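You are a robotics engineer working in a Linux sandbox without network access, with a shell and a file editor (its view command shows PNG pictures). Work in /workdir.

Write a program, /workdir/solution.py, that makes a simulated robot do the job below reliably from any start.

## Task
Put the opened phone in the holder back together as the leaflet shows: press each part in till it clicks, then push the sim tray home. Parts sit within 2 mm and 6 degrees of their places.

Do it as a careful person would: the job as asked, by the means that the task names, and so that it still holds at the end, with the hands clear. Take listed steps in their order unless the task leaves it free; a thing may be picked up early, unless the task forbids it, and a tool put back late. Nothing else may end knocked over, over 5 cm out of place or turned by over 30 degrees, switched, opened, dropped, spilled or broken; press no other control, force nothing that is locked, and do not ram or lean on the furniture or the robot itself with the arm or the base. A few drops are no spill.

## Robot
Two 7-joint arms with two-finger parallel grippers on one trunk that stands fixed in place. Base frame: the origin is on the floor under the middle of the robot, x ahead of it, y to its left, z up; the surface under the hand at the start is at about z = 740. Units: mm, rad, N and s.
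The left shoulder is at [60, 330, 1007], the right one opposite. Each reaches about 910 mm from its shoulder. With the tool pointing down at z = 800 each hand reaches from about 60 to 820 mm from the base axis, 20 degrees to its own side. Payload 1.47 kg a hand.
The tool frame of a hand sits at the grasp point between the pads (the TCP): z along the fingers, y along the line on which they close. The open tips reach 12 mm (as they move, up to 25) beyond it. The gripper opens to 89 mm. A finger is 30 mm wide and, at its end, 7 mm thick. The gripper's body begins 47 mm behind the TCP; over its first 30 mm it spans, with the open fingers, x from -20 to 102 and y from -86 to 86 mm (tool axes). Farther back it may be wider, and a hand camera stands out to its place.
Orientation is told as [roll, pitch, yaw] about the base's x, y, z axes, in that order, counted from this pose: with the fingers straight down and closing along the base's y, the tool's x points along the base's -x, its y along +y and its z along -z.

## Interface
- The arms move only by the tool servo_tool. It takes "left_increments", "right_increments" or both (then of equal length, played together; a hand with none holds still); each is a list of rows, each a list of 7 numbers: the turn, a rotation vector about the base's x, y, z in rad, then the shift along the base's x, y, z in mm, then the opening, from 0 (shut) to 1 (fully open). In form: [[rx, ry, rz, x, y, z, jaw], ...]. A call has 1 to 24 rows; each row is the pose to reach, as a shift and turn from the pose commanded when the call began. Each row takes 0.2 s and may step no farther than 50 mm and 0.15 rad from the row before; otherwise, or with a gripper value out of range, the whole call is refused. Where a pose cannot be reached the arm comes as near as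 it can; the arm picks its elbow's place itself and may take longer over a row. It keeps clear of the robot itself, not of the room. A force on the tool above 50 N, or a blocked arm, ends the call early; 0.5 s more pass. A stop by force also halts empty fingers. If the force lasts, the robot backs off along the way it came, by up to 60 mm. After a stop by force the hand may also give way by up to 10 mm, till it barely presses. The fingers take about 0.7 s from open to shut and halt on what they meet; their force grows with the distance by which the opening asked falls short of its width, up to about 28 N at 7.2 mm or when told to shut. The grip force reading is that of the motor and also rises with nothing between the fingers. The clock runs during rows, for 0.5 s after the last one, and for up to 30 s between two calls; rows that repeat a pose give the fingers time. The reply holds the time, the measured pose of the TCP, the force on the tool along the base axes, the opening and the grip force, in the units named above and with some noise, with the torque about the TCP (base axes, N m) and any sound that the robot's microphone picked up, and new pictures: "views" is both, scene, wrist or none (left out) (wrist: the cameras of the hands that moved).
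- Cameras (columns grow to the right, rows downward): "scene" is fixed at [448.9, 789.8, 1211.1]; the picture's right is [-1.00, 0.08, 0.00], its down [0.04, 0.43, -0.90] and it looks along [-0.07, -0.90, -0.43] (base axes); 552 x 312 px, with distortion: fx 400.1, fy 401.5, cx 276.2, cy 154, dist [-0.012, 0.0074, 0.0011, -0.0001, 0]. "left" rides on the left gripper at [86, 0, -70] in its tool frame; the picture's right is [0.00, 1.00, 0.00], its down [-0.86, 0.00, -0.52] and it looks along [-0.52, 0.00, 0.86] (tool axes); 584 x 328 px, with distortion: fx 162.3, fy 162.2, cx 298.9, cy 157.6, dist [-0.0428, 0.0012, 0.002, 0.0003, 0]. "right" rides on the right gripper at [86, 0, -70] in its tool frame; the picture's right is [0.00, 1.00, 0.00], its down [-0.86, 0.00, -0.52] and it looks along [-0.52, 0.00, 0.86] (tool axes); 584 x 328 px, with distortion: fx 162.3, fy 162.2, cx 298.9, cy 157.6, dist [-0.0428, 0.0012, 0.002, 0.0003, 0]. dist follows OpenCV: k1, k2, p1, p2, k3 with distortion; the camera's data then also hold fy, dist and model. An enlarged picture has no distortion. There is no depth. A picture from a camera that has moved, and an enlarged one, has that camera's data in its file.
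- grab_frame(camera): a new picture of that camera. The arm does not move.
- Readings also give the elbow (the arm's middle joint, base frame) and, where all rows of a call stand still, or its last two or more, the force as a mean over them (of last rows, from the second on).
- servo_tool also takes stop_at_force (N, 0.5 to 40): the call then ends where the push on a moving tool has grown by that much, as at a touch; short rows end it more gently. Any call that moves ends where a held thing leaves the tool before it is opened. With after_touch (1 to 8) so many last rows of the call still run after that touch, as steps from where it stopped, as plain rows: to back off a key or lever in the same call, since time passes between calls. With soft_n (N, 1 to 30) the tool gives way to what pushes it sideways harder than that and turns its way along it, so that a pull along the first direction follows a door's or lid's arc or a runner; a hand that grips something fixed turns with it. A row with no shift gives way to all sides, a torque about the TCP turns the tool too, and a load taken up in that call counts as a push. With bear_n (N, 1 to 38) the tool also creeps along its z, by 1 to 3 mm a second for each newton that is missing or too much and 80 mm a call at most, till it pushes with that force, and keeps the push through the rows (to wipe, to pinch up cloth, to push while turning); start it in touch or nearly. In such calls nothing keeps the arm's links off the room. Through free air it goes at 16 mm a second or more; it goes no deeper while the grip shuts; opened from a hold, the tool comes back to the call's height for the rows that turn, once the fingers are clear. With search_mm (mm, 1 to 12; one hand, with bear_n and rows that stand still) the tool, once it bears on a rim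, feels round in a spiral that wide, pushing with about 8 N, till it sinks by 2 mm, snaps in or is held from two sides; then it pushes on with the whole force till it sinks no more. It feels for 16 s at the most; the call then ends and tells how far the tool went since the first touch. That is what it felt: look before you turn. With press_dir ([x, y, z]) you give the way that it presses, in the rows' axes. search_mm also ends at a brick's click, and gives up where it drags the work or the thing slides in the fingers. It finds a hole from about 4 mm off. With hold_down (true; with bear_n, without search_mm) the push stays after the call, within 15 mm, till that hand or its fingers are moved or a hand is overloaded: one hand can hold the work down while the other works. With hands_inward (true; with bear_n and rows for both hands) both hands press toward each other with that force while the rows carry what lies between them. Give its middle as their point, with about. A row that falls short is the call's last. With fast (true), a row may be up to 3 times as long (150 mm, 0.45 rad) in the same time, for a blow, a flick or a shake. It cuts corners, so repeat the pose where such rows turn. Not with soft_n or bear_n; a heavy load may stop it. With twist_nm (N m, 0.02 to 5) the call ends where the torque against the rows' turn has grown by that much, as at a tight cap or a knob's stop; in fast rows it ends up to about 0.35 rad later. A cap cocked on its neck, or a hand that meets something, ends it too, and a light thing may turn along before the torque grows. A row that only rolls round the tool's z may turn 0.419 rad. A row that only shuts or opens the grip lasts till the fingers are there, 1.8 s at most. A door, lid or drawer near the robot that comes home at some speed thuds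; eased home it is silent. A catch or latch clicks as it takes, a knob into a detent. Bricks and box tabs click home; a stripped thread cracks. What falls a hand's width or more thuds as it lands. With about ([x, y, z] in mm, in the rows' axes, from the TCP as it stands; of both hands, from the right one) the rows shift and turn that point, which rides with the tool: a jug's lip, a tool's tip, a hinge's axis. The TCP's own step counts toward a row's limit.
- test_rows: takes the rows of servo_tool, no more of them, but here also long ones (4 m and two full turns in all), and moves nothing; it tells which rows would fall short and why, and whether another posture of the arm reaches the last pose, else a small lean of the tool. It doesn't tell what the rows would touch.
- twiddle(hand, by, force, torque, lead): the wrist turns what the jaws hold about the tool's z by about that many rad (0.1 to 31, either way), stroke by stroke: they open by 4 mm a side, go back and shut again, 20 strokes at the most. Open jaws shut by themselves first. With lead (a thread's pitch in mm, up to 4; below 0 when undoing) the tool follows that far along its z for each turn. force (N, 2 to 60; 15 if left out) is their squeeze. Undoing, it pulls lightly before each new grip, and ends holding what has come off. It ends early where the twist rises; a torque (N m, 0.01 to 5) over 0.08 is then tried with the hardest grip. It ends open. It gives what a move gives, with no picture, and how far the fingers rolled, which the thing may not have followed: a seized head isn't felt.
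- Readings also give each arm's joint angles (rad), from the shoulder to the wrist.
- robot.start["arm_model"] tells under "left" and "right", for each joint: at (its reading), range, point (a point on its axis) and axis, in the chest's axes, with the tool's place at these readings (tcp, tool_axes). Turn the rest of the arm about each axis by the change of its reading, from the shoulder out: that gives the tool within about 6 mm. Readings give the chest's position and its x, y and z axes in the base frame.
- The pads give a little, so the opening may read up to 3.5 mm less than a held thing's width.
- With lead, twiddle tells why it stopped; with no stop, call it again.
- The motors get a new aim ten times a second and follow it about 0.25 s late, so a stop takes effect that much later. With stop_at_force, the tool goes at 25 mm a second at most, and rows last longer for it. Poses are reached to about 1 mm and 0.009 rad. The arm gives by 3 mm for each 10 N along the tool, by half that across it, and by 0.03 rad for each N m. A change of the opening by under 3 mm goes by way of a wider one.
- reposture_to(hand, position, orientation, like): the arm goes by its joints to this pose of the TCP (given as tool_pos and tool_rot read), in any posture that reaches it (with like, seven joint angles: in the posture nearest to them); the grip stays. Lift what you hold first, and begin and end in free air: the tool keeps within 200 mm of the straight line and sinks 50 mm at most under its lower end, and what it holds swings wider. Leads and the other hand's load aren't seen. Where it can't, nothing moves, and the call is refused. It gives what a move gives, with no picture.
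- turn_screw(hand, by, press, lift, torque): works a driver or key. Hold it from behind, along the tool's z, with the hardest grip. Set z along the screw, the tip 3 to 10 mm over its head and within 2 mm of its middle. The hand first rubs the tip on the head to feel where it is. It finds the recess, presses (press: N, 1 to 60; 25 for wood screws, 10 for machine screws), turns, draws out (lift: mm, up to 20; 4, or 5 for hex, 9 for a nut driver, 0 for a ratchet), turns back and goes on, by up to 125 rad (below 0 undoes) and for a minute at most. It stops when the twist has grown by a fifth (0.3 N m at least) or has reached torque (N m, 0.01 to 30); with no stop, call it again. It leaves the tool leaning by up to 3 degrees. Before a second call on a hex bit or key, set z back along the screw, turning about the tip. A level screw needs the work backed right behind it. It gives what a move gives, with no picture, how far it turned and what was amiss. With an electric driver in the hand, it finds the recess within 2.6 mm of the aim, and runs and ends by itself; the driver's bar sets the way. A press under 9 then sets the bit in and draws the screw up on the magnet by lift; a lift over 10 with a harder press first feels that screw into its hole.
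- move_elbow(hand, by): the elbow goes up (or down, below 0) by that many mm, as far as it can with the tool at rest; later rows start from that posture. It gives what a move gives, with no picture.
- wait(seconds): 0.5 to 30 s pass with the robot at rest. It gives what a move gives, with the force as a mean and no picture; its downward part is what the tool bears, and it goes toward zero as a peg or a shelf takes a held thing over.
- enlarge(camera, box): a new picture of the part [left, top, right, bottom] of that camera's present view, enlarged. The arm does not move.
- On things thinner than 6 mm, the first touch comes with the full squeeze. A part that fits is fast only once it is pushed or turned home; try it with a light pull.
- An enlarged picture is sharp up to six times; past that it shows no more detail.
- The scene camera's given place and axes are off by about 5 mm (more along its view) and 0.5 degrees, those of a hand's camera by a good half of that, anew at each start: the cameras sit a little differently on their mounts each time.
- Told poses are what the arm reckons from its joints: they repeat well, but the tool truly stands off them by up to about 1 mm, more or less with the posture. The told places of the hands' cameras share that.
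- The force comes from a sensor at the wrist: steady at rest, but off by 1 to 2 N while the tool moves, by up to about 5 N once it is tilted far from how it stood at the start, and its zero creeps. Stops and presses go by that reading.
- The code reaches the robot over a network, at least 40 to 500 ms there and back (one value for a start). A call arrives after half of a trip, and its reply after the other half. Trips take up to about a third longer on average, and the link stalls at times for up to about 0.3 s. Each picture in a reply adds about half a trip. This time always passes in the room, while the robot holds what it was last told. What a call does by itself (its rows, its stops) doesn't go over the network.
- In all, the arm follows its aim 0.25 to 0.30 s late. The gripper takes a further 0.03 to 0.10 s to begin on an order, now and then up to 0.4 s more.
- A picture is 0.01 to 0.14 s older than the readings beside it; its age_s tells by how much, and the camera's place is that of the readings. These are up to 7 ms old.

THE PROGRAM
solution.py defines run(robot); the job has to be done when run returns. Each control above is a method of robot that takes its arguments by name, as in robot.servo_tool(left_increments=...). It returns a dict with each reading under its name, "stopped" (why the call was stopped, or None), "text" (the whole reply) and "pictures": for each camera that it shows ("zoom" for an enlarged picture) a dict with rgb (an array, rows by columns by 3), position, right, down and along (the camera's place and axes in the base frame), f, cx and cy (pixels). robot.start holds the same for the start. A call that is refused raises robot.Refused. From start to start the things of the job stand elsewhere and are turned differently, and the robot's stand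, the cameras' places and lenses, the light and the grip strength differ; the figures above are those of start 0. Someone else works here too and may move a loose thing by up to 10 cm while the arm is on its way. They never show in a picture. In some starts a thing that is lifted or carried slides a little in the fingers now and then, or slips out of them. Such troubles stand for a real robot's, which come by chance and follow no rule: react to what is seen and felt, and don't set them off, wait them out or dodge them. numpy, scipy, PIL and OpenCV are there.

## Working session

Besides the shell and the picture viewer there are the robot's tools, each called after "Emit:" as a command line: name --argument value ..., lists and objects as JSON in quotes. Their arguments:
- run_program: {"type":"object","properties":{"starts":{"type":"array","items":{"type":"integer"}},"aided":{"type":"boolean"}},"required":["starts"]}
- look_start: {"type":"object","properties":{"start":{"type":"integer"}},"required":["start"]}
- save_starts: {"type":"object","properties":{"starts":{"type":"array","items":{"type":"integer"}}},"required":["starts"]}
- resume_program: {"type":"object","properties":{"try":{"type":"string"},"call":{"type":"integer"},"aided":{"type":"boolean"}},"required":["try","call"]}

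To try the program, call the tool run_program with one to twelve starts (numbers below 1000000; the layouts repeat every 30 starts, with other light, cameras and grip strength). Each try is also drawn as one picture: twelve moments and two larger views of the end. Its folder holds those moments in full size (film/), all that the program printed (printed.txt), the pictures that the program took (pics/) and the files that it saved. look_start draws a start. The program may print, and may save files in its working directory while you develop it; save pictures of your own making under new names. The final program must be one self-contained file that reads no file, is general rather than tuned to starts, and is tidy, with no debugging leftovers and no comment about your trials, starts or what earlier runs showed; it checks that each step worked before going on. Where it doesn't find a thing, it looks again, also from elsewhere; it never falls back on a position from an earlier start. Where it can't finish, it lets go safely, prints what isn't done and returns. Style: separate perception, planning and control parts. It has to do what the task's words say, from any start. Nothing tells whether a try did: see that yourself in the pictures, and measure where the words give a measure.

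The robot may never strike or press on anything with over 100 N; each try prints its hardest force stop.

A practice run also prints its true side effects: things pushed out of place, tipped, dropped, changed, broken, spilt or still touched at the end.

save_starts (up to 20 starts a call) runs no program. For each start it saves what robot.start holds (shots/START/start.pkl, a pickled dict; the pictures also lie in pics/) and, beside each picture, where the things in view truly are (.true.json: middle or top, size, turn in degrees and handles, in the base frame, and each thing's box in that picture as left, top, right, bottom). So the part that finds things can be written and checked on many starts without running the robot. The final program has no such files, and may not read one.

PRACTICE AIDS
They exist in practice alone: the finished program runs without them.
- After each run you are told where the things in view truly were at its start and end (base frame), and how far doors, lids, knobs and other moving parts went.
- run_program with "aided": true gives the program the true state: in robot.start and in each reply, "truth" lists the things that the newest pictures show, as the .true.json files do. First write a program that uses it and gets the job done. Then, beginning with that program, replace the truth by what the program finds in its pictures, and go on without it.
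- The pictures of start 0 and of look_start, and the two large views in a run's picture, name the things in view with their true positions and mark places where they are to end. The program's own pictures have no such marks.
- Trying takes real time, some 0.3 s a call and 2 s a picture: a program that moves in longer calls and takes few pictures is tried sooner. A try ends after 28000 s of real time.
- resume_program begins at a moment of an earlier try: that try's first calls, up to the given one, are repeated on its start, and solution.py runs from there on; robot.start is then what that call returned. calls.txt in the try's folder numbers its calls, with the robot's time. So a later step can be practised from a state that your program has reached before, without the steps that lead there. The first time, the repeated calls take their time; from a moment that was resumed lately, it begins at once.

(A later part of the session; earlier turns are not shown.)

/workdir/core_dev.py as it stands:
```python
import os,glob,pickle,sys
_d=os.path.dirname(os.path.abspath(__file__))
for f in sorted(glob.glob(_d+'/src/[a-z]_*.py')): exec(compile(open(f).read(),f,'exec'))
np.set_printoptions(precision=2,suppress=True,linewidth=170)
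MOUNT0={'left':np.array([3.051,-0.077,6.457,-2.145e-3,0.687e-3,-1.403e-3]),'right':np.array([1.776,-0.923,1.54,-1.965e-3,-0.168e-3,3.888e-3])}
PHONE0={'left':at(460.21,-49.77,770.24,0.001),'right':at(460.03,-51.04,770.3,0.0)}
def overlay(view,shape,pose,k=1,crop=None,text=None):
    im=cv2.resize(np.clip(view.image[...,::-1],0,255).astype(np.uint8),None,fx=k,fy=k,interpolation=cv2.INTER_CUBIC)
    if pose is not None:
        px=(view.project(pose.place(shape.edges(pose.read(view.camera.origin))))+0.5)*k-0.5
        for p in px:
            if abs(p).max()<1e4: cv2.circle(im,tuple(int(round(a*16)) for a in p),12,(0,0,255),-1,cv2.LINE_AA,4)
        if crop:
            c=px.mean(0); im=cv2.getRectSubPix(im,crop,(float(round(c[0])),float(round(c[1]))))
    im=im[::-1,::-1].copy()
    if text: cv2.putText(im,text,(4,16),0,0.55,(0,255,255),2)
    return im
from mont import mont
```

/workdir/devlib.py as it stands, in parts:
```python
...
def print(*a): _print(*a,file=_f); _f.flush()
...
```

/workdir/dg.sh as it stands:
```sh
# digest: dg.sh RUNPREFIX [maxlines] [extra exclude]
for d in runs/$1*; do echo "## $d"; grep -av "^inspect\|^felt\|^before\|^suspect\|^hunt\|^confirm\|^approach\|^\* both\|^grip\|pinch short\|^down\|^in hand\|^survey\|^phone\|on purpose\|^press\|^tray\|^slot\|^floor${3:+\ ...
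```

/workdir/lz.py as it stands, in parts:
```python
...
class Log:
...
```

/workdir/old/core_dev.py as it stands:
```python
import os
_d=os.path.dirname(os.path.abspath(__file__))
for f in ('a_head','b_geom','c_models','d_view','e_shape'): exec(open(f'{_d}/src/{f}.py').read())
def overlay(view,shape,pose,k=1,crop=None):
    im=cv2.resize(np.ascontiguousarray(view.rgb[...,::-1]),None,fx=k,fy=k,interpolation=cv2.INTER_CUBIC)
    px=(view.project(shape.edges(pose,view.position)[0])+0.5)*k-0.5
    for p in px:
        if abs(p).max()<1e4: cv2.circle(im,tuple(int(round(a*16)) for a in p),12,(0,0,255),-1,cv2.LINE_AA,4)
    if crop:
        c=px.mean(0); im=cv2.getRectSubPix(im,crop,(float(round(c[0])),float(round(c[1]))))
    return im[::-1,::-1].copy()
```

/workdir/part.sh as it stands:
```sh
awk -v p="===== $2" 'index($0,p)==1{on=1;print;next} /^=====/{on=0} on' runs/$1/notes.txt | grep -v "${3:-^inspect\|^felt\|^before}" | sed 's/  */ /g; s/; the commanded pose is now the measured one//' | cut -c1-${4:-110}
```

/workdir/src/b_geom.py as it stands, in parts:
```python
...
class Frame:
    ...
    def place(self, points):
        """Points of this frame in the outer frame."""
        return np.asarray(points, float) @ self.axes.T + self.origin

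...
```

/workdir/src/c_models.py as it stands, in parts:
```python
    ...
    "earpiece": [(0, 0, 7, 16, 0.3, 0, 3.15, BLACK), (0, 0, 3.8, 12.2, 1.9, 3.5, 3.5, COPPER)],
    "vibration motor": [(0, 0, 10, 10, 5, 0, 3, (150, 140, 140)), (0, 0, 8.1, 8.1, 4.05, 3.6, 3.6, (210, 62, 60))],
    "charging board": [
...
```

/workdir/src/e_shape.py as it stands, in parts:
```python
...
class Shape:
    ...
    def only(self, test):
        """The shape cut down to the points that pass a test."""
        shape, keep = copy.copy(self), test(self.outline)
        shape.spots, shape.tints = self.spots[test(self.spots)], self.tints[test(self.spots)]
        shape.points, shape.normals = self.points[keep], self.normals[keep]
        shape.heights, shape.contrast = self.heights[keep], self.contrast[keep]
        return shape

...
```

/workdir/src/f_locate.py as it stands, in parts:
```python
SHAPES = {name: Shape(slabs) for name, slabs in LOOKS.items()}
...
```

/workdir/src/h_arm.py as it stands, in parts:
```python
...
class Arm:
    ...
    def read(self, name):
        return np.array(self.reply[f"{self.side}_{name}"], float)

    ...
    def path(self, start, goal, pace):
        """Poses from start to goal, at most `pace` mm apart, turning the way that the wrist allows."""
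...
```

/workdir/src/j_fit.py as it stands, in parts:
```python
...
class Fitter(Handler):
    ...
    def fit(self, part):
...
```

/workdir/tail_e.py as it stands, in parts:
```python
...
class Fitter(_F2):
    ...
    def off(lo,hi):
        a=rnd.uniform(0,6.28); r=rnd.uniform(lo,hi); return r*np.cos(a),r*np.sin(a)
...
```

View /workdir/pics/a.png

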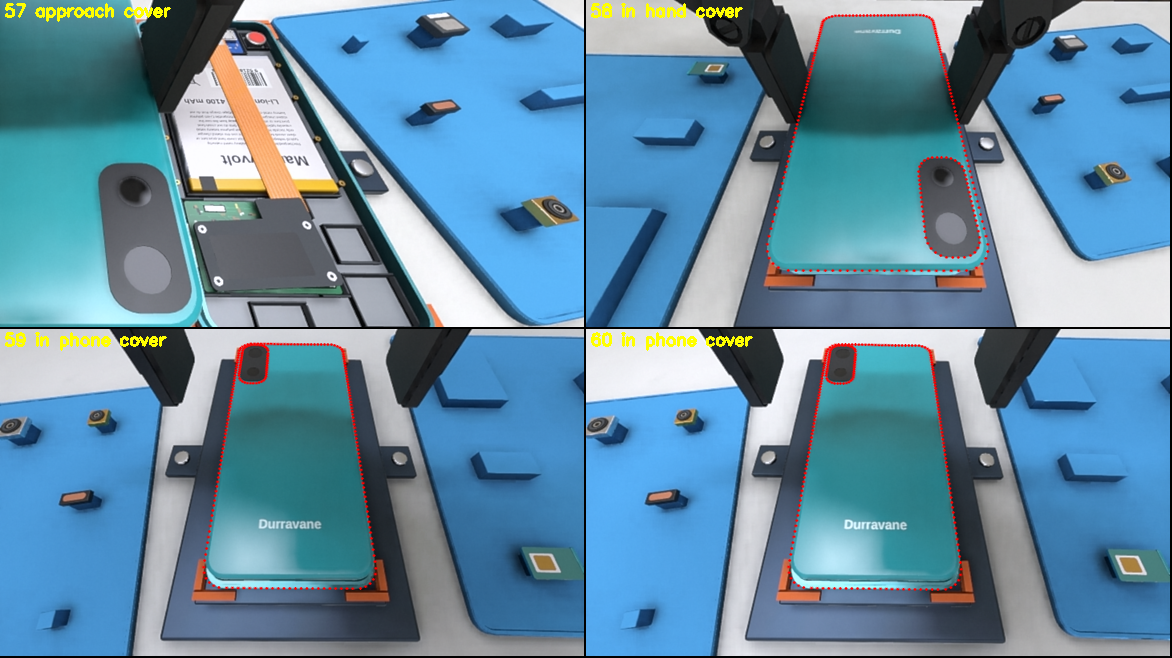

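```bash
cd /workdir; for s in 300 304 308 311 314; do echo "## $s"; ./part.sh 049_start$s ribbon "^inspect\|^felt\|^approach\|^overview\|^suspect\|^confirm\|^hunt\|^blot\|^mat\|! None\|unwind\|^\* both" 110 | awk '/^\* found/{on=1} on' | grep -v "dragged [12][12]" | head -14; done
```

```text
## 300
* found [-13.52 4.4 35.23] tilt 0 err [0. 0. 1.] true tilt 0 462s
* pinch 54 48.00 [438.72 -44.07 798.76 168.95] to [ 447.21 -45.8 773.8 -179.93]
before grip ribbon [ 0.3 -0. 0. -0. -0. 0. ] s0.88 c0.34 #75
* pinch short by 3.84 slack 4.30
grip 8.00 0.0 48
RETRY it did not stay in the fingers
* found [-13.46 4.51 35.35] tilt 0 err [0. 0. 1.] true tilt 0 488s
in phone ribbon [ 0.2 0.2 0. -0.3 -0.2 -11.1] s0.93 c0.99 #81
in phone ribbon [ 0.2 0.2 0. -0.4 -0.2 -11.1] s0.91 c0.99 #83
in phone ribbon [ 0.2 0.2 0. -0.6 -0.2 -11.1] s0.91 c0.99 #85
in phone ribbon [ 0.2 0.2 0. 0.1 -0.3 -11.1] s0.91 c0.99 #87
* true [ 0.4 -0.3 2. -11. ]
RETRY it does not slide into its place
in phone ribbon [ 0.2 0.2 0. -0.4 -0.2 -11.1] s0.91 c0.99 #89
## 304
* found [-13.26 4.63 35.13] tilt 0 err [-0. 0. 1.] true tilt 0 475s
* pinch 20 38.00 [543.47 -95.17 799.83 168.36] to [546.82 -96.21 773.91 -0.03]
before grip ribbon [ 0.2 -0.1 0. 0. 0. 0. ] s0.89 c0.59 #70
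* pinch short by 3.47 slack 4.30
grip 8.50 1.0 38
 ! stopped in row 3 (left hand): the held thing left the tool [ 9.55 0.53 -11.19 0. 0. 0. ] 7.90 [ 1.51 0.77 -
RETRY it left the fingers
* found [-13.02 4.87 35.08] tilt 2 err [ 0. -1. 1.] true tilt 0 501s
in phone ribbon [ 0.3 0.2 0. 0.5 -0.4 -11.4] s0.86 c0.99 #76
in phone ribbon [ 0.2 0.2 0. 0.3 -0.2 -11.4] s0.86 c0.99 #78
in phone ribbon [ 0.2 0.3 0. 0.3 -0.3 -11.4] s0.86 c0.99 #80
in phone ribbon [ 0.2 0.2 0. 0.3 -0.3 -11.4] s0.86 c0.99 #82
* true [ 0.4 -0.3 2. -11. ]
RETRY it does not slide into its place
## 308
* found [-15.55 4.44 35.52] tilt 0 err [-1. -1. 1.] true tilt 0 678s
* pinch 24 38.00 [ 542.88 -45.58 800.34 -178.91] to [548.58 -45.66 774.03 179.68]
before grip ribbon [ 0.5 -0.5 0. -0. -0. 0.1] s0.92 c0.57 #124
* pinch short by 2.66 slack 4.30
grip 9.70 3.1 38
 ! stopped in row 4 (left hand): the held thing left the tool [ 2.7 -0.29 -3.47 -0. -0. 0. ] 8.30 [ 1.48 0.66 
RETRY it left the fingers
* found [-16.06 4.25 35.26] tilt 0 err [-1. -1. 1.] true tilt 0 699s
in phone ribbon [ 2.3 0.2 0. -0.1 0.4 1.4] s0.96 c0.99 #129
in phone ribbon [ 2. 0.3 0.1 -0. 0.3 1.3] s0.91 c0.99 #130
in phone ribbon [ 1.9 0.1 0. -0.5 0.4 1.3] s0.97 c0.99 #131
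in phone ribbon [ 2. 0.3 0.1 -0. 0.4 1.4] s0.97 c0.99 #132
* true [ 0.4 -0.3 2. 1. ]
RETRY it does not slide into its place
## 311
* found [-13.75 4.38 34.87] tilt 0 err [-0. -0. 1.] true tilt 0 648s
* pinch 24 38.00 [543.06 -44.63 799.87 172.49] to [546.94 -45.17 774.2 179.79]
before grip ribbon [-0.5 -0.1 0. -0. -0. 0.1] s0.87 c0.61 #117
* pinch short by 3.23 slack 4.30
grip 9.60 1.7 38
 ! stopped in row 4 (left hand): the held thing left the tool [ 1.04 -0.12 -0.33 -0. -0. 0. ] 8.40 [ 0.52 0.47
RETRY it left the fingers
* found [-13.77 3.96 34.61] tilt 0 err [-0. -1. 0.] true tilt 0 672s
in phone ribbon [ 0. -0.1 0. 0. 0. -7.2] s0.89 c0.99 #122
in phone ribbon [ 0.3 0.2 -0. -0.1 -0. -7.1] s0.90 c0.99 #123
in phone ribbon [ 0.4 0.1 0. 0.3 -0.1 -7.2] s0.90 c0.99 #124
in phone ribbon [ 0.3 -0.4 -0. 0.1 -0.1 -7.3] s0.91 c0.99 #125
* true [ 0.4 -0.3 2. -7. ]
RETRY it does not slide into its place
## 314
* found [-13.87 4.47 35.47] tilt 0 err [-0. 0. 0.] true tilt 0 436s
* pinch 58 48.00 [488.19 55.31 798.56 173.94] to [497.14 54.23 773.35 179.92]
before grip ribbon [ 0.1 -0. -0. 0. 0. 0.1] s0.95 c0.41 #61
* pinch short by 3.14 slack 4.30
grip 7.60 0.1 48
RETRY it did not stay in the fingers
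* found [-13.8 4.92 35.55] tilt 0 err [-0. 1. 1.] true tilt 0 463s
in phone ribbon [ 0.1 0.2 0. 0.3 -0.2 -6. ] s0.88 c0.99 #67
in phone ribbon [ 0.1 0.1 0.1 0.2 -0.2 -6. ] s0.87 c1.00 #69
in phone ribbon [ 0.1 0.2 0.1 0.4 -0.2 -6. ] s0.88 c0.99 #71
in phone ribbon [ 0.2 0.1 0.1 0.2 -0.2 -6. ] s0.89 c1.00 #73
* true [ 0.4 -0.3 2. -6. ]
RETRY it does not slide into its place
in phone ribbon [ 0.2 0.2 0.1 0.4 -0.3 -6. ] s0.86 c0.99 #75
```

```bash
cd /workdir; for s in 300 301 303 304 305 306 308 310 311 314; do echo "## $s" $(grep -a "^\* MISS" runs/049_start$s/notes.txt | sed 's/  */ /g' | cut -d']' -f1); ./part.sh 049_start$s "vibration motor" "^inspect\|^felt\|^approach\|^overview\|^suspect\|^confirm\|^hunt\|^blot\|^mat\|! None\|unwind\|^\* both\|^before\|^in hand\|^down\|^press\|^grip \|^survey\|short by" 90 | sed 's/vibration motor//' | head -22; done
```

```text
## 300 NOTES.md core_dev.py devlib.py dg.sh ed.py ex.py explib.py final.py land.py lz.py mk.sh mont.py old part.sh pics runs sh.py shots solution.py src st.py start0 t1.py t2.py t3.py t4.py t5.py t6.py t7.py t8.py t9.py tail_drop.py tail_e.py tail_flat.py tail_full.py tail_m.py tail_t.py tail_x.py unused.py MISS [ 4.62 -4.44
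=====  256/161s
gripped  [ 0.3 1. 0. -0.1 -8.6 -0. ] s0.74 c0.80 #25
gripped  [ 0.4 1.4 -1.2 -0.5 1.3 0. ] s0.73 c0.79 #26
in phone  [ 6.7 -5. 0. 0.2 -0.5 -3.3] s0.95 c0.86 #29
 ! heard: snap
* dragged 4 [-6.67 4.99 0. ] -0.00 [ 0.5 0.5 -0.2] False
in phone  [ -0. -0.1 -0. 0.2 -1.3 -10.2] s0.91 c0.87 #30
## 301 NOTES.md core_dev.py devlib.py dg.sh ed.py ex.py explib.py final.py land.py lz.py mk.sh mont.py old part.sh pics runs sh.py shots solution.py src st.py start0 t1.py t2.py t3.py t4.py t5.py t6.py t7.py t8.py t9.py tail_drop.py tail_e.py tail_flat.py tail_full.py tail_m.py tail_t.py tail_x.py unused.py MISS [ 5.59 -4.54
=====  148/85s
gripped  [-0.2 1. -0.7 -0.3 5.5 -0. ] s0.77 c0.49 #10
gripped  [-0.2 1.2 -1.3 -0.1 0.8 0. ] s0.74 c0.49 #11
in phone  [ 7.2 -3.9 0. -0.3 -0.4 -4.4] s0.79 c0.86 #14
* dragged 4 [-7.23 3.89 0. ] 0.00 [-0.5 -0.5 0.3] False
in phone  [ 2. 1. 0. 0.7 -4.3 -4.2] s0.92 c0.88 #15
* dragged 4 [-2.05 -0.84 0. ] -0.00 [-0.1 0.2 1.2] False
in phone  [-0. 0.5 -0. -0.4 -0.2 -1.7] s0.96 c0.87 #16
 ! heard: snap
## 303 NOTES.md core_dev.py devlib.py dg.sh ed.py ex.py explib.py final.py land.py lz.py mk.sh mont.py old part.sh pics runs sh.py shots solution.py src st.py start0 t1.py t2.py t3.py t4.py t5.py t6.py t7.py t8.py t9.py tail_drop.py tail_e.py tail_flat.py tail_full.py tail_m.py tail_t.py tail_x.py unused.py MISS [ 9.27 -2.45
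=====  154/91s
gripped  [ 0.6 1.7 0.6 2.5 -21.2 -0. ] s0.60 c0.84 #10
gripped  [ 0.2 1.7 -0.9 0.3 2.4 0. ] s0.78 c0.86 #11
in phone  [10.5 -3.5 0. -0.1 -4.9 -2. ] s0.95 c0.89 #14
* dragged 4 [-10.54 3.41 0. ] -0.00 [-0.7 -0.2 0.4] False
in phone  [ 6.8 -0.8 0. -1.2 -25.6 8. ] s0.83 c0.93 #15
* dragged 4 [-6.76 0.98 0. ] -0.00 [-0.6 -0.2 0.6] False
in phone  [ 3.7 -0.3 -0. -3.8 -15. 7. ] s0.84 c0.92 #16
* dragged 7 [-3.66 -0.13 0. ] 0.00 [-0.3 -0.2 3.3] False
in phone  [ 0.2 0.4 -0. -0.3 -0.2 -3.6] s0.86 c0.88 #17
 ! heard: snap
## 304 NOTES.md core_dev.py devlib.py dg.sh ed.py ex.py explib.py final.py land.py lz.py mk.sh mont.py old part.sh pics runs sh.py shots solution.py src st.py start0 t1.py t2.py t3.py t4.py t5.py t6.py t7.py t8.py t9.py tail_drop.py tail_e.py tail_flat.py tail_full.py tail_m.py tail_t.py tail_x.py unused.py MISS [ 6.06 -2.75
=====  146/82s
gripped  [ 0.3 0.5 -0.3 0.4 -4.3 0. ] s0.80 c0.84 #10
gripped  [ 0.4 0.6 -0.4 0.4 -4.3 0. ] s0.80 c0.84 #11
gripped  [ 0.5 0.9 -0.4 0.7 -7.1 0. ] s0.76 c0.83 #12
gripped  [ 0.5 0.8 -0.4 0.1 3.8 0. ] s0.74 c0.83 #13
gripped  [ 0.4 0.8 -0.8 -0.6 0.5 0. ] s0.74 c0.84 #14
in phone  [ 7.2 -1.9 0. -0.3 -0. -0. ] s0.79 c0.87 #17
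* dragged 4 [-7.25 1.87 0. ] 0.00 [-0.1 0.2 -0.5] False
in phone  [ 4.7 -0.6 -0. 1. -18.5 -6.3] s0.86 c0.91 #18
* dragged 4 [-4.7 0.55 0. ] 0.00 [-0.1 -0.1 1. ] False
in phone  [ 2.4 0.7 -0. 0.9 -3.6 -2.3] s0.78 c0.88 #19
* dragged 7 [-2.42 -0.46 0. ] -0.00 [0.1 0.5 2.4] False
in phone  [ 0.1 -0.2 0. -0.3 0. 1.3] s0.89 c0.87 #20
 ! heard: snap
## 305 NOTES.md core_dev.py devlib.py dg.sh ed.py ex.py explib.py final.py land.py lz.py mk.sh mont.py old part.sh pics runs sh.py shots solution.py src st.py start0 t1.py t2.py t3.py t4.py t5.py t6.py t7.py t8.py t9.py tail_drop.py tail_e.py tail_flat.py tail_full.py tail_m.py tail_t.py tail_x.py unused.py MISS [-0.51 -5.44
=====  160/91s
gripped  [-0.5 1.2 -1.2 0. 1.8 0. ] s0.73 c0.83 #10
in phone  [ 0.2 -5.1 -0. -22.7 -1.6 -2.2] s0.91 c0.86 #13
* dragged 4 [-0.21 5.15 0. ] 0.00 [ 0.3 0.5 -0.3] False
in phone  [-0.7 0.9 0. -0.4 -1.4 8. ] s0.84 c0.87 #14
 ! heard: snap
## 306 NOTES.md core_dev.py devlib.py dg.sh ed.py ex.py explib.py final.py land.py lz.py mk.sh mont.py old part.sh pics runs sh.py shots solution.py src st.py start0 t1.py t2.py t3.py t4.py t5.py t6.py t7.py t8.py t9.py tail_drop.py tail_e.py tail_flat.py tail_full.py tail_m.py tail_t.py tail_x.py unused.py MISS [ 9.2 -3.76
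=====  145/82s
gripped  [-0.5 0.5 0.2 0.5 11.9 -0.2] s0.76 c0.82 #10
gripped  [-0.5 0.6 -0.4 0.4 -4.9 -0. ] s0.76 c0.80 #11
gripped  [-0.5 0.3 -0.2 0.2 -4.1 -0. ] s0.76 c0.81 #12
gripped  [-0.5 0.4 -0.3 0.3 -3.7 -0. ] s0.77 c0.81 #13
gripped  [-0.4 0.5 -0.7 -0.1 -2.2 -0. ] s0.76 c0.81 #14
in phone  [11. -4.3 0. -0.1 -4.4 -0.6] s0.92 c0.86 #17
* dragged 4 [-11. 4.24 0. ] 0.00 [ 0.5 -0.1 0.8] False
in phone  [ 4.4 -0.1 -0.2 0.2 -14.2 -0.2] s0.85 c0.90 #18
* dragged 4 [-4.38 0.17 0. ] -0.00 [0.7 0. 2.2] False
in phone  [ 3.1 0.4 0. 1. -4.9 -1.5] s0.77 c0.87 #19
* dragged 7 [-3.11 -0.36 0. ] 0.00 [0.6 0.1 3.8] False
in phone  [ 0.4 -0.1 0. 0. 0.1 -0.9] s0.83 c0.86 #20
 ! heard: snap
## 308 NOTES.md core_dev.py devlib.py dg.sh ed.py ex.py explib.py final.py land.py lz.py mk.sh mont.py old part.sh pics runs sh.py shots solution.py src st.py start0 t1.py t2.py t3.py t4.py t5.py t6.py t7.py t8.py t9.py tail_drop.py tail_e.py tail_flat.py tail_full.py tail_m.py tail_t.py tail_x.py unused.py MISS [-1.99 -6.54
=====  140/78s
gripped  [-0.7 0.4 0.8 0.2 13.9 0. ] s0.70 c0.83 #10
gripped  [-0.5 0.7 -0.7 -0.1 -0.1 0. ] s0.75 c0.85 #11
 ! stopped in row 9 (left hand): the held thing left the tool [46.88 9.03 -1.46 -0. 0. -0.
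RETRY it left the fingers
* TRUTH [{'centre': [477.0, 102.0, 746.0], 'yaw': -100.0, 'tilt': 0, 'foot_top_z': [744.0,
RETRY it is nowhere to be seen
* found [-84.05 151.91 6.61] tilt 0 err [-1. 0. 0.] true tilt 0 268s
* pinch 184 48.00 [ 467.61 102.04 771.46 -178.5 ] to [494.29 -21.7 770.02 89.83]
 ! stopped in row 10 (left hand): the held thing left the tool [12.58 4.27 13.29 -0.13 -0.
RETRY it left the fingers
* TRUTH [{'centre': [554.0, 80.0, 749.0], 'yaw': 23.0, 'tilt': 97, 'foot_top_z': [742.0, 7
RETRY it is nowhere to be seen
TROUBLE it is nowhere to be seen
* TRUTH [{'centre': [554.0, 80.0, 749.0], 'yaw': 23.0, 'tilt': 97, 'foot_top_z': [742.0, 7
## 310 NOTES.md core_dev.py devlib.py dg.sh ed.py ex.py explib.py final.py land.py lz.py mk.sh mont.py old part.sh pics runs sh.py shots solution.py src st.py start0 t1.py t2.py t3.py t4.py t5.py t6.py t7.py t8.py t9.py tail_drop.py tail_e.py tail_flat.py tail_full.py tail_m.py tail_t.py tail_x.py unused.py MISS [ 8.41 -4.91
=====  151/87s
gripped  [ 0.4 0.6 -0. 0. -9.6 -0. ] s0.73 c0.76 #10
gripped  [ 0.4 0.8 -1.1 -2.3 2.6 0. ] s0.71 c0.80 #11
in phone  [ 9.9 -5.9 0. -0.1 -4.1 -2.3] s0.91 c0.86 #14
* dragged 4 [-9.93 5.87 0. ] -0.00 [-0.1 -0.3 0.6] False
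in phone  [ 2.6 -0.2 0. 0.5 -4.3 -2.6] s0.81 c0.87 #15
 ! heard: snap
* dragged 4 [-2.56 0.31 0. ] 0.00 [-0.6 -0.2 1.2] False
in phone  [ 0.3 0.5 0. -0.1 -1.1 -8.1] s0.93 c0.86 #16
## 311 NOTES.md core_dev.py devlib.py dg.sh ed.py ex.py explib.py final.py land.py lz.py mk.sh mont.py old part.sh pics runs sh.py shots solution.py src st.py start0 t1.py t2.py t3.py t4.py t5.py t6.py t7.py t8.py t9.py tail_drop.py tail_e.py tail_flat.py tail_full.py tail_m.py tail_t.py tail_x.py unused.py MISS [ 2.97 -7.41
=====  180/106s
gripped  [-0.3 0.7 -0.3 -0.2 9.9 -0.1] s0.77 c0.83 #15
gripped  [-0.4 0.3 -0.1 -0.5 -5.8 -0. ] s0.72 c0.82 #16
gripped  [-0.3 0.7 -0.5 0.6 7.9 -0. ] s0.77 c0.83 #17
gripped  [-0.3 1. -1.5 -0.4 -0. -0. ] s0.75 c0.83 #18
 ! stopped in row 4 (left hand): the held thing left the tool [122.04 -16.45 -1.74 0. 0. -
RETRY it left the fingers
* TRUTH [{'centre': [482.0, 160.0, 745.0], 'yaw': -87.0, 'tilt': 103, 'foot_top_z': [738.0
RETRY it is nowhere to be seen
* TRUTH [{'centre': [482.0, 160.0, 745.0], 'yaw': -87.0, 'tilt': 103, 'foot_top_z': [738.0
RETRY it is nowhere to be seen
TROUBLE it is nowhere to be seen
* TRUTH [{'centre': [482.0, 160.0, 745.0], 'yaw': -87.0, 'tilt': 103, 'foot_top_z': [738.0
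## 314 NOTES.md core_dev.py devlib.py dg.sh ed.py ex.py explib.py final.py land.py lz.py mk.sh mont.py old part.sh pics runs sh.py shots solution.py src st.py start0 t1.py t2.py t3.py t4.py t5.py t6.py t7.py t8.py t9.py tail_drop.py tail_e.py tail_flat.py tail_full.py tail_m.py tail_t.py tail_x.py unused.py MISS [-0.78 -7.92
=====  174/94s
gripped  [-0.4 0.7 0.1 0.6 11.3 0. ] s0.75 c0.71 #10
gripped  [-0.3 0.7 -0.7 -2.8 2.5 0. ] s0.74 c0.69 #11
in phone  [ 0.5 -9. -0. 20.1 0.9 -6.9] s0.80 c0.85 #14
* dragged 4 [-0.47 9.02 0. ] 0.00 [ 0.5 -1. 2.8] False
in phone  [ 0.6 -1.8 0. -5. -1.2 -5.9] s0.78 c0.87 #15
 ! heard: snap
* dragged 4 [-0.42 1.88 0. ] -0.00 [ 0.5 -1.7 2.7] False
 ! heard: pop
in phone  [-0.5 0.1 0. 0.4 -0.8 -1.9] s0.84 c0.87 #16
 ! heard: snap
```

```bash
cd /workdir; for r in 030 042 043 044 045 046 048 049; do n=$(ls -d runs/${r}_* | wc -l); p=$(cat runs/${r}_*/notes.txt 2>/dev/null | grep -ac "^grip "); echo "run $r starts $n grips $p"; for d in runs/${r}_*; do awk -v d=$d '/^=====/{part=$2" "$3} /^\* pinch [0-9]/{pin=1} /^inspect/{pin=0} /^\* DROP/{dr=1} /left the tool/{ if(!dr) print "   ",substr(d,6),part,(pin?"PINCH":""),$5,$6; dr=0}' $d/notes.txt 2>/dev/null; done; done
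```

```text
run 030 starts 10 grips 56
    030_start2 loudspeaker 376.4  10 (left
    030_start2 loudspeaker 376.4  10 (left
    030_start20 main board  10 (left
    030_start20 main board  10 (left
run 042 starts 6 grips 71
    042_start130 cover 991/829s  11 (right
run 043 starts 2 grips 0
run 044 starts 2 grips 0
    044_start1   14 (left
    044_start10   14 (left
run 045 starts 2 grips 0
run 046 starts 10 grips 130
    046_start12 main board  9 (left
    046_start12 shield 1040/758s  6 (right
    046_start142 loudspeaker 760/497s  11 (left
    046_start142 battery 63/568s  14 (right
run 048 starts 10 grips 236
    048_start11   4 (left
    048_start3   6 (left
    048_start8   11 (left
run 049 starts 10 grips 90
    049_start300 main board  14 (left
    049_start300 main board PINCH 9 (left
    049_start300 main board PINCH 9 (left
    049_start301 ribbon 324/257s  9 (left
    049_start301 shield 397/350s PINCH 14 (right
    049_start304 battery 42/216s  10 (right
    049_start304 ribbon 349/312s PINCH 3 (left
    049_start308 vibration motor  9 (left
    049_start308 vibration motor PINCH 10 (left
    049_start308 ribbon 650/562s PINCH 4 (left
    049_start311 main board  15 (left
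    049_start311 vibration motor  4 (left
    049_start311 ribbon 626/514s PINCH 4 (left
```

```bash
cd /workdir; ./part.sh 049_start308 "vibration motor" "^inspect\|^felt\|^before\|^in hand\|^grip" 150 | sed 's/vibration motor//' | head -70
```

```text
=====  140/78s
overview  #8
 ! stopped in row 9 (left hand): the held thing left the tool [46.88 9.03 -1.46 -0. 0. -0.15] 3.20 [ 0.21 0.43 0.43 2.01 -0.25 0.74 -0.93]
RETRY it left the fingers
hunt  #12
mat [-0.3 -0.4 -0. -0. -0. 0.1] s1.00 c0.81
blot 1.19 [631.95 -77.26 748.82]
blot 1.10 [546.33 -62.86 748.82]
suspect  [ 622.5 -63.4 778.3 -120. ] s0.30 c0.31 13.60 #13
suspect  [629.7 -72.5 772.6 177.3] s0.35 c1.00 7.65 #14
suspect  [536.7 -62.4 781.1 -89. ] s0.24 c0.31 94.32 #15
suspect  [550.4 -63.3 770.3 84.1] s0.76 c1.00 85.60 #16
confirm  [ 0.3 0.1 -0.5 3.2 -31.5 -0.1] s0.76 c1.00 #17
confirm  [ 0. 0.1 0.2 0. 0.1 -0. ] s0.75 c1.00 #18
* both  [545.8 -53.9 753.1 84.8] s0.72 c1.00 13.31 117.30
suspect  [487.3 18.1 754.5 24. ] s0.27 c0.31 91.93 #19
suspect  [496.3 17.3 738.8 179.8] s0.39 c1.00 0.00 #20
suspect  [465.3 133.2 756.8 51.1] s0.47 c0.00 80.85 #21
suspect  [ 463.8 131.4 760.9 -145.4] s0.45 c0.00 14.93 #22
hunt  #23
blot 1.43 [606.89 133.6 748.82]
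blot 1.41 [570.72 29.43 748.82]
suspect  [ 607.3 129.9 754.3 -179.5] s0.55 c0.31 28.75 #24
suspect  [593.4 129.7 772.6 40.2] s0.82 c1.00 78.50 #25
confirm  [ 0.4 0.5 1.4 -3.6 1.8 -11.4] s0.80 c1.00 #26
confirm  [ 4.3 -14. 3.5 40.3 67.9 4.7] s0.86 c1.00 #27
* both  [602.3 130.5 759.6 38.2] s0.67 c1.00 19.77 29.69
suspect  [608.3 120.4 773.4 171.2] s0.46 c0.31 13.19 #28
suspect  [607.8 121.1 771.7 118.3] s0.75 c1.00 79.05 #29
confirm  [-2. 0.4 -1.6 4.6 -7.8 -1.1] s0.47 c1.00 #30
suspect  [599.3 122.6 748.2 121.1] s0.56 c0.31 30.67 #31
suspect  [604.5 130. 760.8 175.1] s0.70 c1.00 27.10 #32
confirm  [ 3.2 1.2 0.5 -13.9 23.3 4.2] s0.61 c1.00 #33
confirm  [-0.1 0.3 0.4 14.9 15.1 0.3] s0.68 c1.00 #34
* both  [602.5 129.2 761.5 174.6] s0.53 c1.00 21.70 0.00
suspect  [563.9 23.9 738.9 32.7] s0.45 c0.31 13.18 #35
suspect  [ 558.9 24.1 749.1 -124.2] s0.79 c1.00 5.46 #36
confirm  [-0.5 0.6 -2. -0.6 0. 24.1] s0.89 c1.00 #37
confirm  [-2.3 -0.7 -3.4 -4.8 0.8 -1.2] s0.84 c1.00 #38
* both  [ 559.5 23.9 747.7 -100.9] s0.62 c1.00 7.87 0.01
hunt  #39
blot 1.45 [607.76 131.36 748.82]
blot 1.43 [ 677.75 -165.06 748.82]
suspect  [ 681. -166.8 743. 20. ] s0.34 c0.31 128.75 #40
suspect  [ 680. -163.3 738.7 -64.3] s0.55 c1.00 43.67 #41
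suspect  [ 673.4 -169.2 741.8 -180. ] s0.03 c0.31 0.00 #42
suspect  [ 679. -168.6 735.3 30.7] s0.17 c1.00 94.48 #43
* TRUTH [{'centre': [477.0, 102.0, 746.0], 'yaw': -100.0, 'tilt': 0, 'foot_top_z': [744.0, 748.0], 'size': [10.0, 10.0, 4.0]}] [485.4 25.2 806.9]
RETRY it is nowhere to be seen
hunt  #44
mat [-0.3 -0.3 -0. -0. 0. 0.1] s1.00 c0.82
blot 0.77 [ 659.04 -238.55 748.82]
blot 0.72 [476.31 101.8 748.82]
suspect  [ 672.8 -256.6 751. 58.5] s0.41 c0.31 89.71 #45
suspect  [ 677.2 -245.9 747.4 51.8] s0.64 c1.00 21.45 #46
suspect  [ 660.4 -248.9 752.4 -115.4] s0.53 c0.31 61.52 #47
suspect  [ 662.3 -237.4 742.6 -147.8] s0.54 c1.00 6.98 #48
suspect  [ 663.2 -249.9 743. -128.5] s0.30 c0.31 74.03 #49
suspect  [ 660.9 -248.1 753.9 -88.3] s0.67 c1.00 50.18 #50
suspect  [ 477.1 102.3 743.2 -175.2] s0.96 c0.88 0.00 #51
confirm  [ 0. 0. -0.1 -0. -0. 1.4] s0.93 c0.87 #52
confirm  [ 0.7 -1.2 -0.1 -0. -0. 0.1] s0.93 c0.88 #53
* both  [ 476.1 102.3 744.6 -178.5] s0.91 c0.87 4.81 0.00
* found [-84.05 151.91 6.61] tilt 0 err [-1. 0. 0.] true tilt 0 268s
* pinch 184 48.00 [ 467.61 102.04 771.46 -178.5 ] to [494.29 -21.7 770.02 89.83]
* pinch short by 0.54 slack 1.70
 ! stopped in row 10 (left hand): the held thing left the tool [12.58 4.27 13.29 -0.13 -0.12 0.2 ] 2.20 [-0.2 0.77 0.64 1.79 -2.6 -0.44 1.57]
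RETRY it left the fingers
 ! None [-23.81 -13.13 -39.42 -0.19 0.01 0.45] 88.90 [ 0.5 1.13 -0.35 0.38 -2.66 -1.56 0.83]
* unwinding [ 0.5 1.13 -0.35 0.38 -2.66 -1.56 0.83] [-23.81 -13.13 -39.42 -0.19 0.01 0.45]
```

```bash
cd /workdir; python lz.py 049_start308 2 1.0 8 12 44 23
```

```text
(no output)
```

View /workdir/pics/a.png

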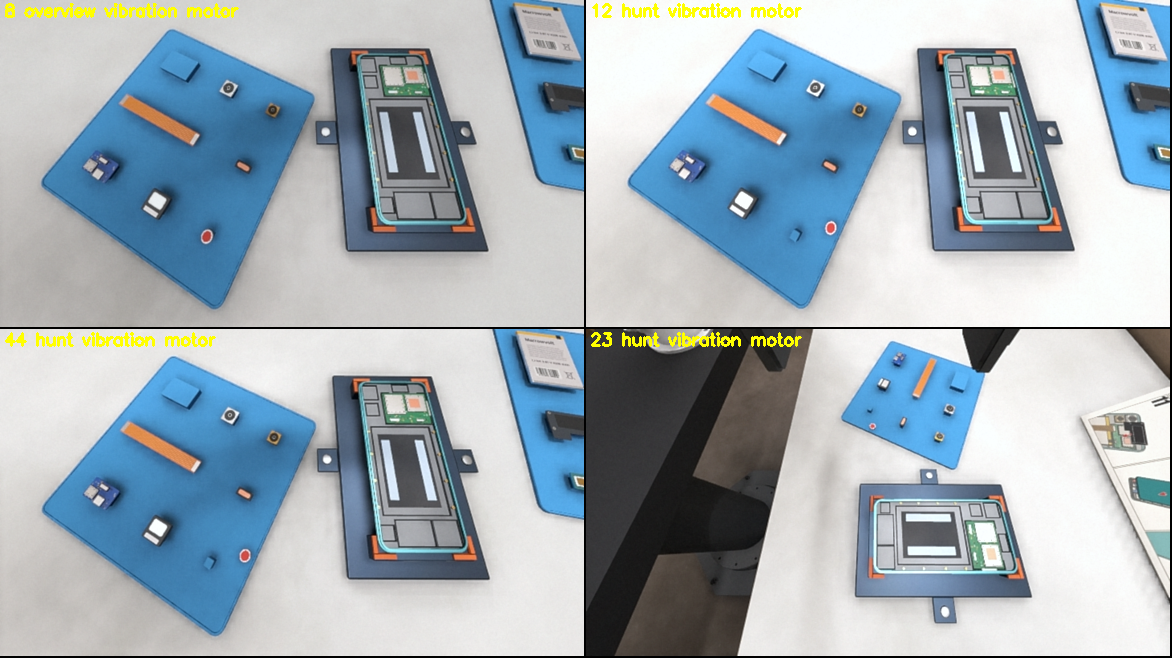

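```bash
cd /workdir; ./part.sh 049_start308 "vibration motor" "^inspect\|^felt\|^before\|^in hand\|^grip" 110 | sed 's/vibration motor//' | tail -n +71 | head -16;  ./part.sh 049_start311 "vibration motor" "^inspect\|^felt\|^before\|^in hand\|^grip" 110 | sed 's/vibration motor//' | head -22
```

```text
 ! None [ -0.22 6.04 -29.55 -0. -0. -0. ] 88.90 [ 0.54 1.08 -0.45 0.46 -2.58 -1.55 0.79]
hunt  #55
mat [-0.3 0.2 -0. -0. 0. 0.1] s1.00 c0.82
blot 0.54 [553.43 80.32 748.82]
blot 0.40 [528.21 298.49 748.82]
suspect  [556.9 79.1 745.8 -55. ] s0.75 c0.16 94.29 #56
suspect  [560.9 79.1 740.3 130.7] s0.83 c1.00 44.16 #57
confirm  [ 6.7 3.1 -2.3 0.5 3.7 -1.2] s0.48 c0.30 #58
suspect  [ 554.2 79.3 749.1 -166.1] s0.54 c0.12 21.71 #59
suspect  [556.5 75.6 754.9 121.9] s0.71 c0.05 87.63 #60
suspect  [ 553.6 80.5 744.6 -151. ] s0.38 c0.06 19.15 #61
suspect  [ 553.6 80.4 746.2 -144.9] s0.52 c0.32 1.68 #62
suspect  [513.5 299.6 743.1 -29.6] s0.38 c0.02 70.50 #63
suspect  [538.9 299.8 743.7 154.9] s0.40 c1.00 25.26 #64
suspect  [493.7 -7.5 746.8 90.2] s0.45 c0.30 81.05 #65
suspect  [495.3 11.4 760. -87.4] s0.76 c1.00 87.32 #66
=====  180/106s
overview  #13
 ! stopped in row 4 (left hand): the held thing left the tool [122.04 -16.45 -1.74 0. 0. -0.46] 3.10 [ 0.09 0.
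RETRY it left the fingers
hunt  #19
mat [ 0.3 -0.6 -0. -0. 0. 0.1] s1.00 c0.83
blot 1.09 [480.43 159.28 748.7 ]
blot 0.27 [505.64 -78.7 748.7 ]
suspect  [486.6 159.5 740.1 -1.6] s0.74 c0.38 99.73 #20
confirm  [-16.8 -13.7 0.2 2.9 4.6 13.4] s0.48 c0.15 #21
suspect  [482.9 159.4 745.6 165.4] s0.72 c0.92 30.92 #22
confirm  [ 0.5 0.4 -0.2 -19. 5.7 9.6] s0.50 c0.53 #23
suspect  [ 478.3 163.6 738.6 -166.6] s0.60 c0.22 73.95 #24
suspect  [479.9 162.9 740.2 65.3] s0.62 c0.77 32.45 #25
suspect  [485.3 162.3 747.5 -19.6] s0.46 c0.27 78.41 #26
suspect  [ 481.4 158.9 742.2 -150. ] s0.38 c0.60 0.00 #27
suspect  [508.2 -68.8 776.3 124.3] s0.39 c0.31 22.06 #28
suspect  [ 515.8 -74.5 764. -114.9] s0.41 c1.00 30.08 #29
suspect  [516.2 94. 737.7 78. ] s0.42 c0.00 101.81 #30
suspect  [509.1 91.8 736.9 94.7] s0.43 c0.03 83.84 #31
suspect  [510.9 126.3 751.7 -25.2] s0.47 c0.00 81.74 #32
suspect  [502.3 125.2 764.8 72.2] s0.59 c0.00 66.09 #33
```

```bash
cd /workdir; python lz.py 049_start308 3 0.66 56 58 59 f; cp pics/a.png pics/b1.png;  python lz.py 049_start311 3 0.66 20 21 23 24 26 f; cp pics/a.png pics/b2.png; python -c "
import cv2,numpy as np
a=cv2.imread('pics/b1.png');b=cv2.imread('pics/b2.png');cv2.imwrite('pics/a.png',np.vstack([a,b]))"
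```

```text
(no output)
```

View /workdir/pics/a.png

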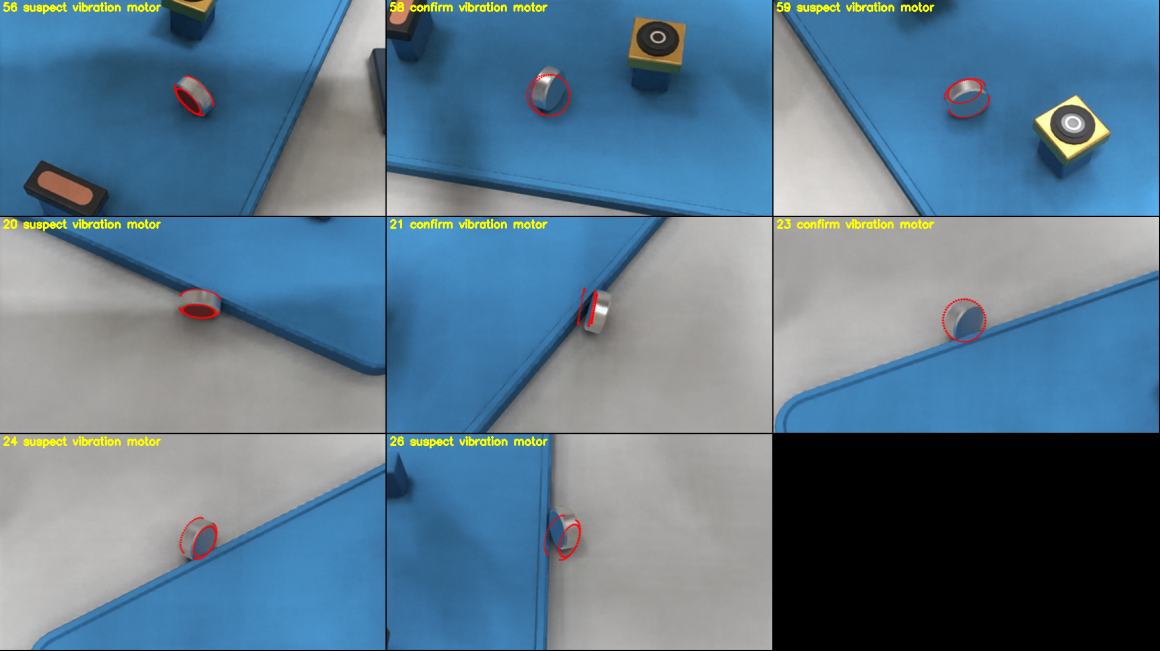

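```bash
cd /workdir; for d in runs/046_* runs/042_*; do s=$(basename $d); echo "## $s"; ./part.sh $s cover "^inspect\|^felt\|^before\|^overview\|^grip\|^suspect\|^confirm\|^hunt\|^survey\|^=====\|^blot\|^mat\|heard" 100 | sed 's/ cover//; s/True //; s/ -0\. \]/]/' | head -9 | tr '\n' '|' | cut -c1-420; echo; done
```

```text
## 046_start12
approach [-0.1 0.2 -0.1 -0.1 -0. -0.1] s0.72 c0.82 [ 0.31 0.68 -0.04] #116|in hand [-0. 0.2 -0.8 0.8 0.2 0. ] s0.98 c0.94 #117|down [ 0.84 0.1] 1.16|down [-0.56 -0.2] 2.96|down [ 0.44 0.3] 1.05|down [ 0.24 -0.1] 1.26|in phone [-0.5 -0.4 0.2 0.1 0.1 0.1] s0.99 c0.94 #118|press 3 1.98 1|press 5 1.08 0|

## 046_start122
approach [-0.2 0.9 -0.8 -0.1 -0.1 0.2] s0.74 c0.78 [0.06 0.62 0.39] #78|in hand [-0.2 0.9 -1.5 0.1 -0.3 0.2] s0.86 c0.91 #79|down [ 0.3 -0.97] 2.91|down [-0.4 0.93] 5.20|down [ 0.4 0.03] 4.01|down [ 0.4 -0.37] 3.81|in phone [-0.1 -1.2 0.4 -0.3 0. -0.2] s1.00 c0.90 #80|press 3 2.30 1|press 5 1.20 0|

## 046_start128
approach [-0.7 0.8 -0.9 -0. -0.1 0. ] s0.69 c0.79 [0.31 0.45 0.12] #74|in hand [-0.1 -0.2 -0.4 -0.6 -0.1 -0.1] s0.91 c0.92 #75|down [ 0.05 0.33] 3.15|in phone [ 0.1 -0.8 0.7 -0.1 0.2 -0.2] s0.98 c0.92 #76|press 3 2.27 1|press 5 1.06 0|

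## 046_start129
approach [-0.5 0.2 0. -0.1 -0. -0.1] s0.76 c0.78 [0.06 0.36 0.18] #74|in hand [ 0.1 -0.6 -0.1 -0.5 0.1] s0.88 c0.94 #75|down [ 0.3 0.02] 1.74|in phone [ 0.4 -0.8 0.1 -0. 0.2 -0.2] s0.95 c0.90 #76|press 3 1.48 0|

## 046_start130
approach [-0.4 0.5 0.4 -0.1 -0. -0.3] s0.76 c0.79 [0.3 0.45 0.12] #71|in hand [ 0.1 0.5 -0. 0.3 0.2 -0.4] s0.89 c0.91 #72|down [ 0. -0.28] 5.67|in phone [-0. -0.8 -0.1 -0. 0.2 -0.1] s0.98 c0.90 #73|press 3 1.87 1|press 5 0.67 0|

## 046_start138
approach [-0. 0.6 -1.1 -0.1 -0. 0. ] s0.72 c0.82 [-0.02 0.36 0.27] #74|in hand [ 0.3 0.1 -0.8 0.8 -0.1 -0.1] s0.83 c0.93 #75|down [ 0.19 -0.16] 3.55|in phone [-0.2 -0.3 0.4 -0.1 0.1 -0.1] s1.00 c0.91 #76|press 3 1.58 0|

## 046_start140
approach [-0.2 0. 0.3 0. -0.1 -0.4] s0.50 c0.71 [0.25 0.2 0.26] #70|in hand [-0.7 0.6 -0.8 0.1 -0.2 -0.2] s0.87 c0.92 #71|down [-0.7 -0.26] 2.43|down [ 0.5 0.74] 3.23|down [-0.2 -0.76] 2.64|down [-0.1 -0.26] 2.14|in phone [-0.4 0.2 -0. -0.1 0.1 0.2] s0.99 c0.91 #72|press 3 1.22 0|

## 046_start142
approach [ 0.5 0.1 1.1 -0. -0.1 0.1] s0.78 c0.82 [0.06 0.36 0.18] #105|in hand [-0.2 -0.6 -0.4 -0.4 -0.2 -0.1] s0.92 c0.92 #106|down [-0.48 -0.19] 1.08|down [ 0.22 -0.19] 2.08|in phone [-1. -0.3 -0.5 -0.2 0.2 -0.4] s0.99 c0.89 #107|press 3 0.03 0|

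## 046_start143
approach [-1.2 0.4 -0.3 -0. -0. -0.1] s0.75 c0.82 [-0.03 0.51 0.27] #71|in hand [ 0.1 -0.2 -0.4 0.4 0. 0.1] s0.86 c0.93 #72|down [ 0.93 -0.02] 2.22|down [-0.07 -0.32] 3.13|in phone [-0.6 -0.4 0.9 -0.1 0.2 0. ] s0.99 c0.89 #73|press 3 2.44 1|press 5 1.44 0|

## 046_start146
approach [-0. 0.1 0.9 -0. -0. 0.1] s0.61 c0.81 [-0.2 0.38 0.51] #70|in hand [-0.2 -0.5 -0.3 0.2 -0. -0.1] s0.93 c0.86 #71|down [ 0.09 0.61] 2.12|down [-0.41 -0.29] 1.22|down [-0.01 0.01] 0.93|in phone [-0.4 -0.1 -0.4 0. -0. -0.2] s0.97 c0.90 #72|press 3 0.25 0|

## 042_start121
approach [ 0.2 0.2 -0.5 -0.1 -0. 0.2] s0.75 c0.80 [-0.01 0.55 0.35] #77|in hand [ 0.5 -0.7 -0.6 -1. -0.2] s0.90 c0.86 #78|down [ 0.04 0.32] 1.58|in phone [ 0.4 -0.5 0.3 -0.2 0. 0. ] s1.00 c0.90 #79|press 3 1.43 0|

## 042_start124
approach [-0.1 0.4 -0.6 -0.1 -0. 0.1] s0.73 c0.81 [0.15 0.39 0.18] #64|in hand [ 0.2 -0.2 -0.8 -0.7 0. -0.2] s0.83 c0.92 #65|down [ 0.69 -0.29] 1.47|down [-0.51 -0.09] 3.27|down [-0.11 -0.09] 2.97|in phone [-0.3 -1.2 0.4 -0.1 -0. 0. ] s1.00 c0.93 #66|press 3 2.11 1|press 5 0.91 0|

## 042_start127
approach [ 0.3 1. -0.8 -0.1 -0.1 0.3] s0.74 c0.82 [-0. 0.56 0.35] #63|in hand [-0.5 0.5 -0. 1.6 -0.3 0.5] s0.84 c0.92 #64|down [ 0.23 0.08] 4.18|in phone [-0. -1.4 0.6 -0.3 0.1 -0.1] s1.00 c0.88 #65|press 3 2.22 1|press 5 1.12 0|

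## 042_start130
 ! stopped in row 11 (right hand): the held thing left the tool [-5.39 50.28 -6.34 -0. 0.] 70.8|RETRY it left the fingers|* both [ 571.4 -243.8 749.7 -1.1] s0.76 c0.97 10.32 7.38|* found [ 11.09 -194.08 12.7 ] tilt 7 err [-1. -0. 0.] true tilt 7 869s|* shoved [44.99 -0.87] [41.18 -0.76 1.12] [-0.5 -0.9 0.4]|* both [ 585.6 -248.4 749.3 -2.7] s0.92 c0.97 9.98 7.52|* found [ 25.26 -198.72 12.36] tilt 8 err [-0. 0. 1.] t

## 042_start139
approach [-1.4 0.9 -0.8 -0.1 -0. -0.3] s0.72 c0.80 [0.4 0.81 0.03] #63|in hand [ 0.1 -0.5 0.1 -2.1 0.2] s0.81 c0.91 #64|down [ 0.5 -0.03] 1.96|down [ 0.1 -0.23] 3.27|in phone [ 2.5 -0.9 0.2 -0.6 1.] s0.93 c0.88 #65|* dragged [-2.51 0.88] [ 2.1 -1.3 2.7]|in phone [ 2.5 -0.8 0.2 -0.6 1. 0.1] s0.94 c0.88 #66|* dragged [-2.53 0.75] [ 2.1 -1.5 2.3]|in phone [ 0.3 -0.6 0.7 -0.2 0.2 0. ] s1.00 c0.90 #67|

## 042_start147
approach [-0.5 -0.5 0.2 -0. -0. -0.1] s0.60 c0.80 [0.12 0.89 0.53] #111|
```

```bash
cd /workdir
cat > t1.py <<'E'
from lz import *
sh=SHAPES['cover']; body=sh.only(lambda p:p[:,2]<4); isl=sh.only(lambda p:p[:,2]>4)
for d in sorted(glob.glob('runs/046_*')+glob.glob('runs/049_*')):
    L=Log(os.path.basename(d))
    for i,(p,t,n) in enumerate(L.ix):
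        if n=='cover' and t in('before grip',):
            e=L[i]; v=e['view']; P=e['pose']
            if P.tilt>.1: continue
            b=fit([v],body,P,P,(3,3,.02,1e-3,1e-3,.05)); m=fit([v],isl,b.pose,b.pose,(3,3,.02,1e-3,1e-3,.05))
            c=[56.7,25.5,4]
            print(d[5:],i,t,np.round(b.pose.read(v.camera.origin)),'%.2f %.2f'%(b.score,m.score),b.pose.read(m.pose.place(c))-c,'%.2f'%np.degrees(m.pose.yaw-b.pose.yaw))
            break
E
python t1.py
```

```text
046_start12 115 before grip [ 87.   3. 101.] 0.77 0.96 [ 0.2  -0.7  -0.03] -0.37
046_start122 77 before grip [81. -0. 94.] 0.55 1.00 [ 0.03 -0.48 -0.02] -0.03
046_start128 73 before grip [ 86.   1. 100.] 0.76 1.00 [-0.04 -0.12 -0.03] -0.00
046_start129 73 before grip [ 86.   3. 101.] 0.96 1.00 [-0.04 -0.01  0.01] -0.10
046_start130 70 before grip [83.  1. 97.] 0.91 1.00 [-0.02 -0.05 -0.  ] -0.10
046_start138 73 before grip [85. -4. 98.] 0.64 1.00 [-0.05 -0.15 -0.01] 0.03
046_start140 69 before grip [-85.  -0.  99.] 0.58 1.00 [-1.24 -0.27 -0.04] 0.17
046_start142 104 before grip [85.  0. 99.] 0.79 1.00 [-0.17  0.03  0.01] 0.04
046_start143 70 before grip [ 87.   1. 104.] 0.77 0.94 [-0.06 -0.18 -0.03] -0.10
046_start146 69 before grip [-97.   2. 104.] 0.71 1.00 [-0.74 -0.15 -0.01] 0.03
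049_start300 140 before grip [81.  2. 96.] 0.81 0.98 [ 0.07 -0.13 -0.02] 0.01
049_start301 98 before grip [ 87.  -0. 102.] 0.95 1.00 [-0.03 -0.21 -0.01] -0.09
049_start303 57 before grip [ 84.  -1. 102.] 0.86 1.00 [ 0.09 -0.2  -0.01] -0.21
049_start304 106 before grip [ 87.  -1. 103.] 0.70 1.00 [-0.03 -0.06 -0.03] -0.20
049_start305 52 before grip [-83.   1. 100.] 0.75 1.00 [-0.79 -0.11 -0.01] 0.17
049_start306 92 before grip [82. -3. 95.] 0.93 1.00 [ 0.15 -0.03 -0.02] -0.27
049_start308 151 before grip [83.  0. 98.] 0.75 0.91 [ 0.17 -0.69 -0.04] -0.29
049_start310 56 before grip [83.  0. 96.] 0.77 0.96 [ 0.   -0.35 -0.03] -0.05
049_start311 144 before grip [84.  2. 99.] 0.54 0.98 [ 0.08 -0.41 -0.02] -0.12
049_start314 97 before grip [ 85.  -0. 100.] 0.78 1.00 [-0.08 -0.21 -0.01] -0.05
```

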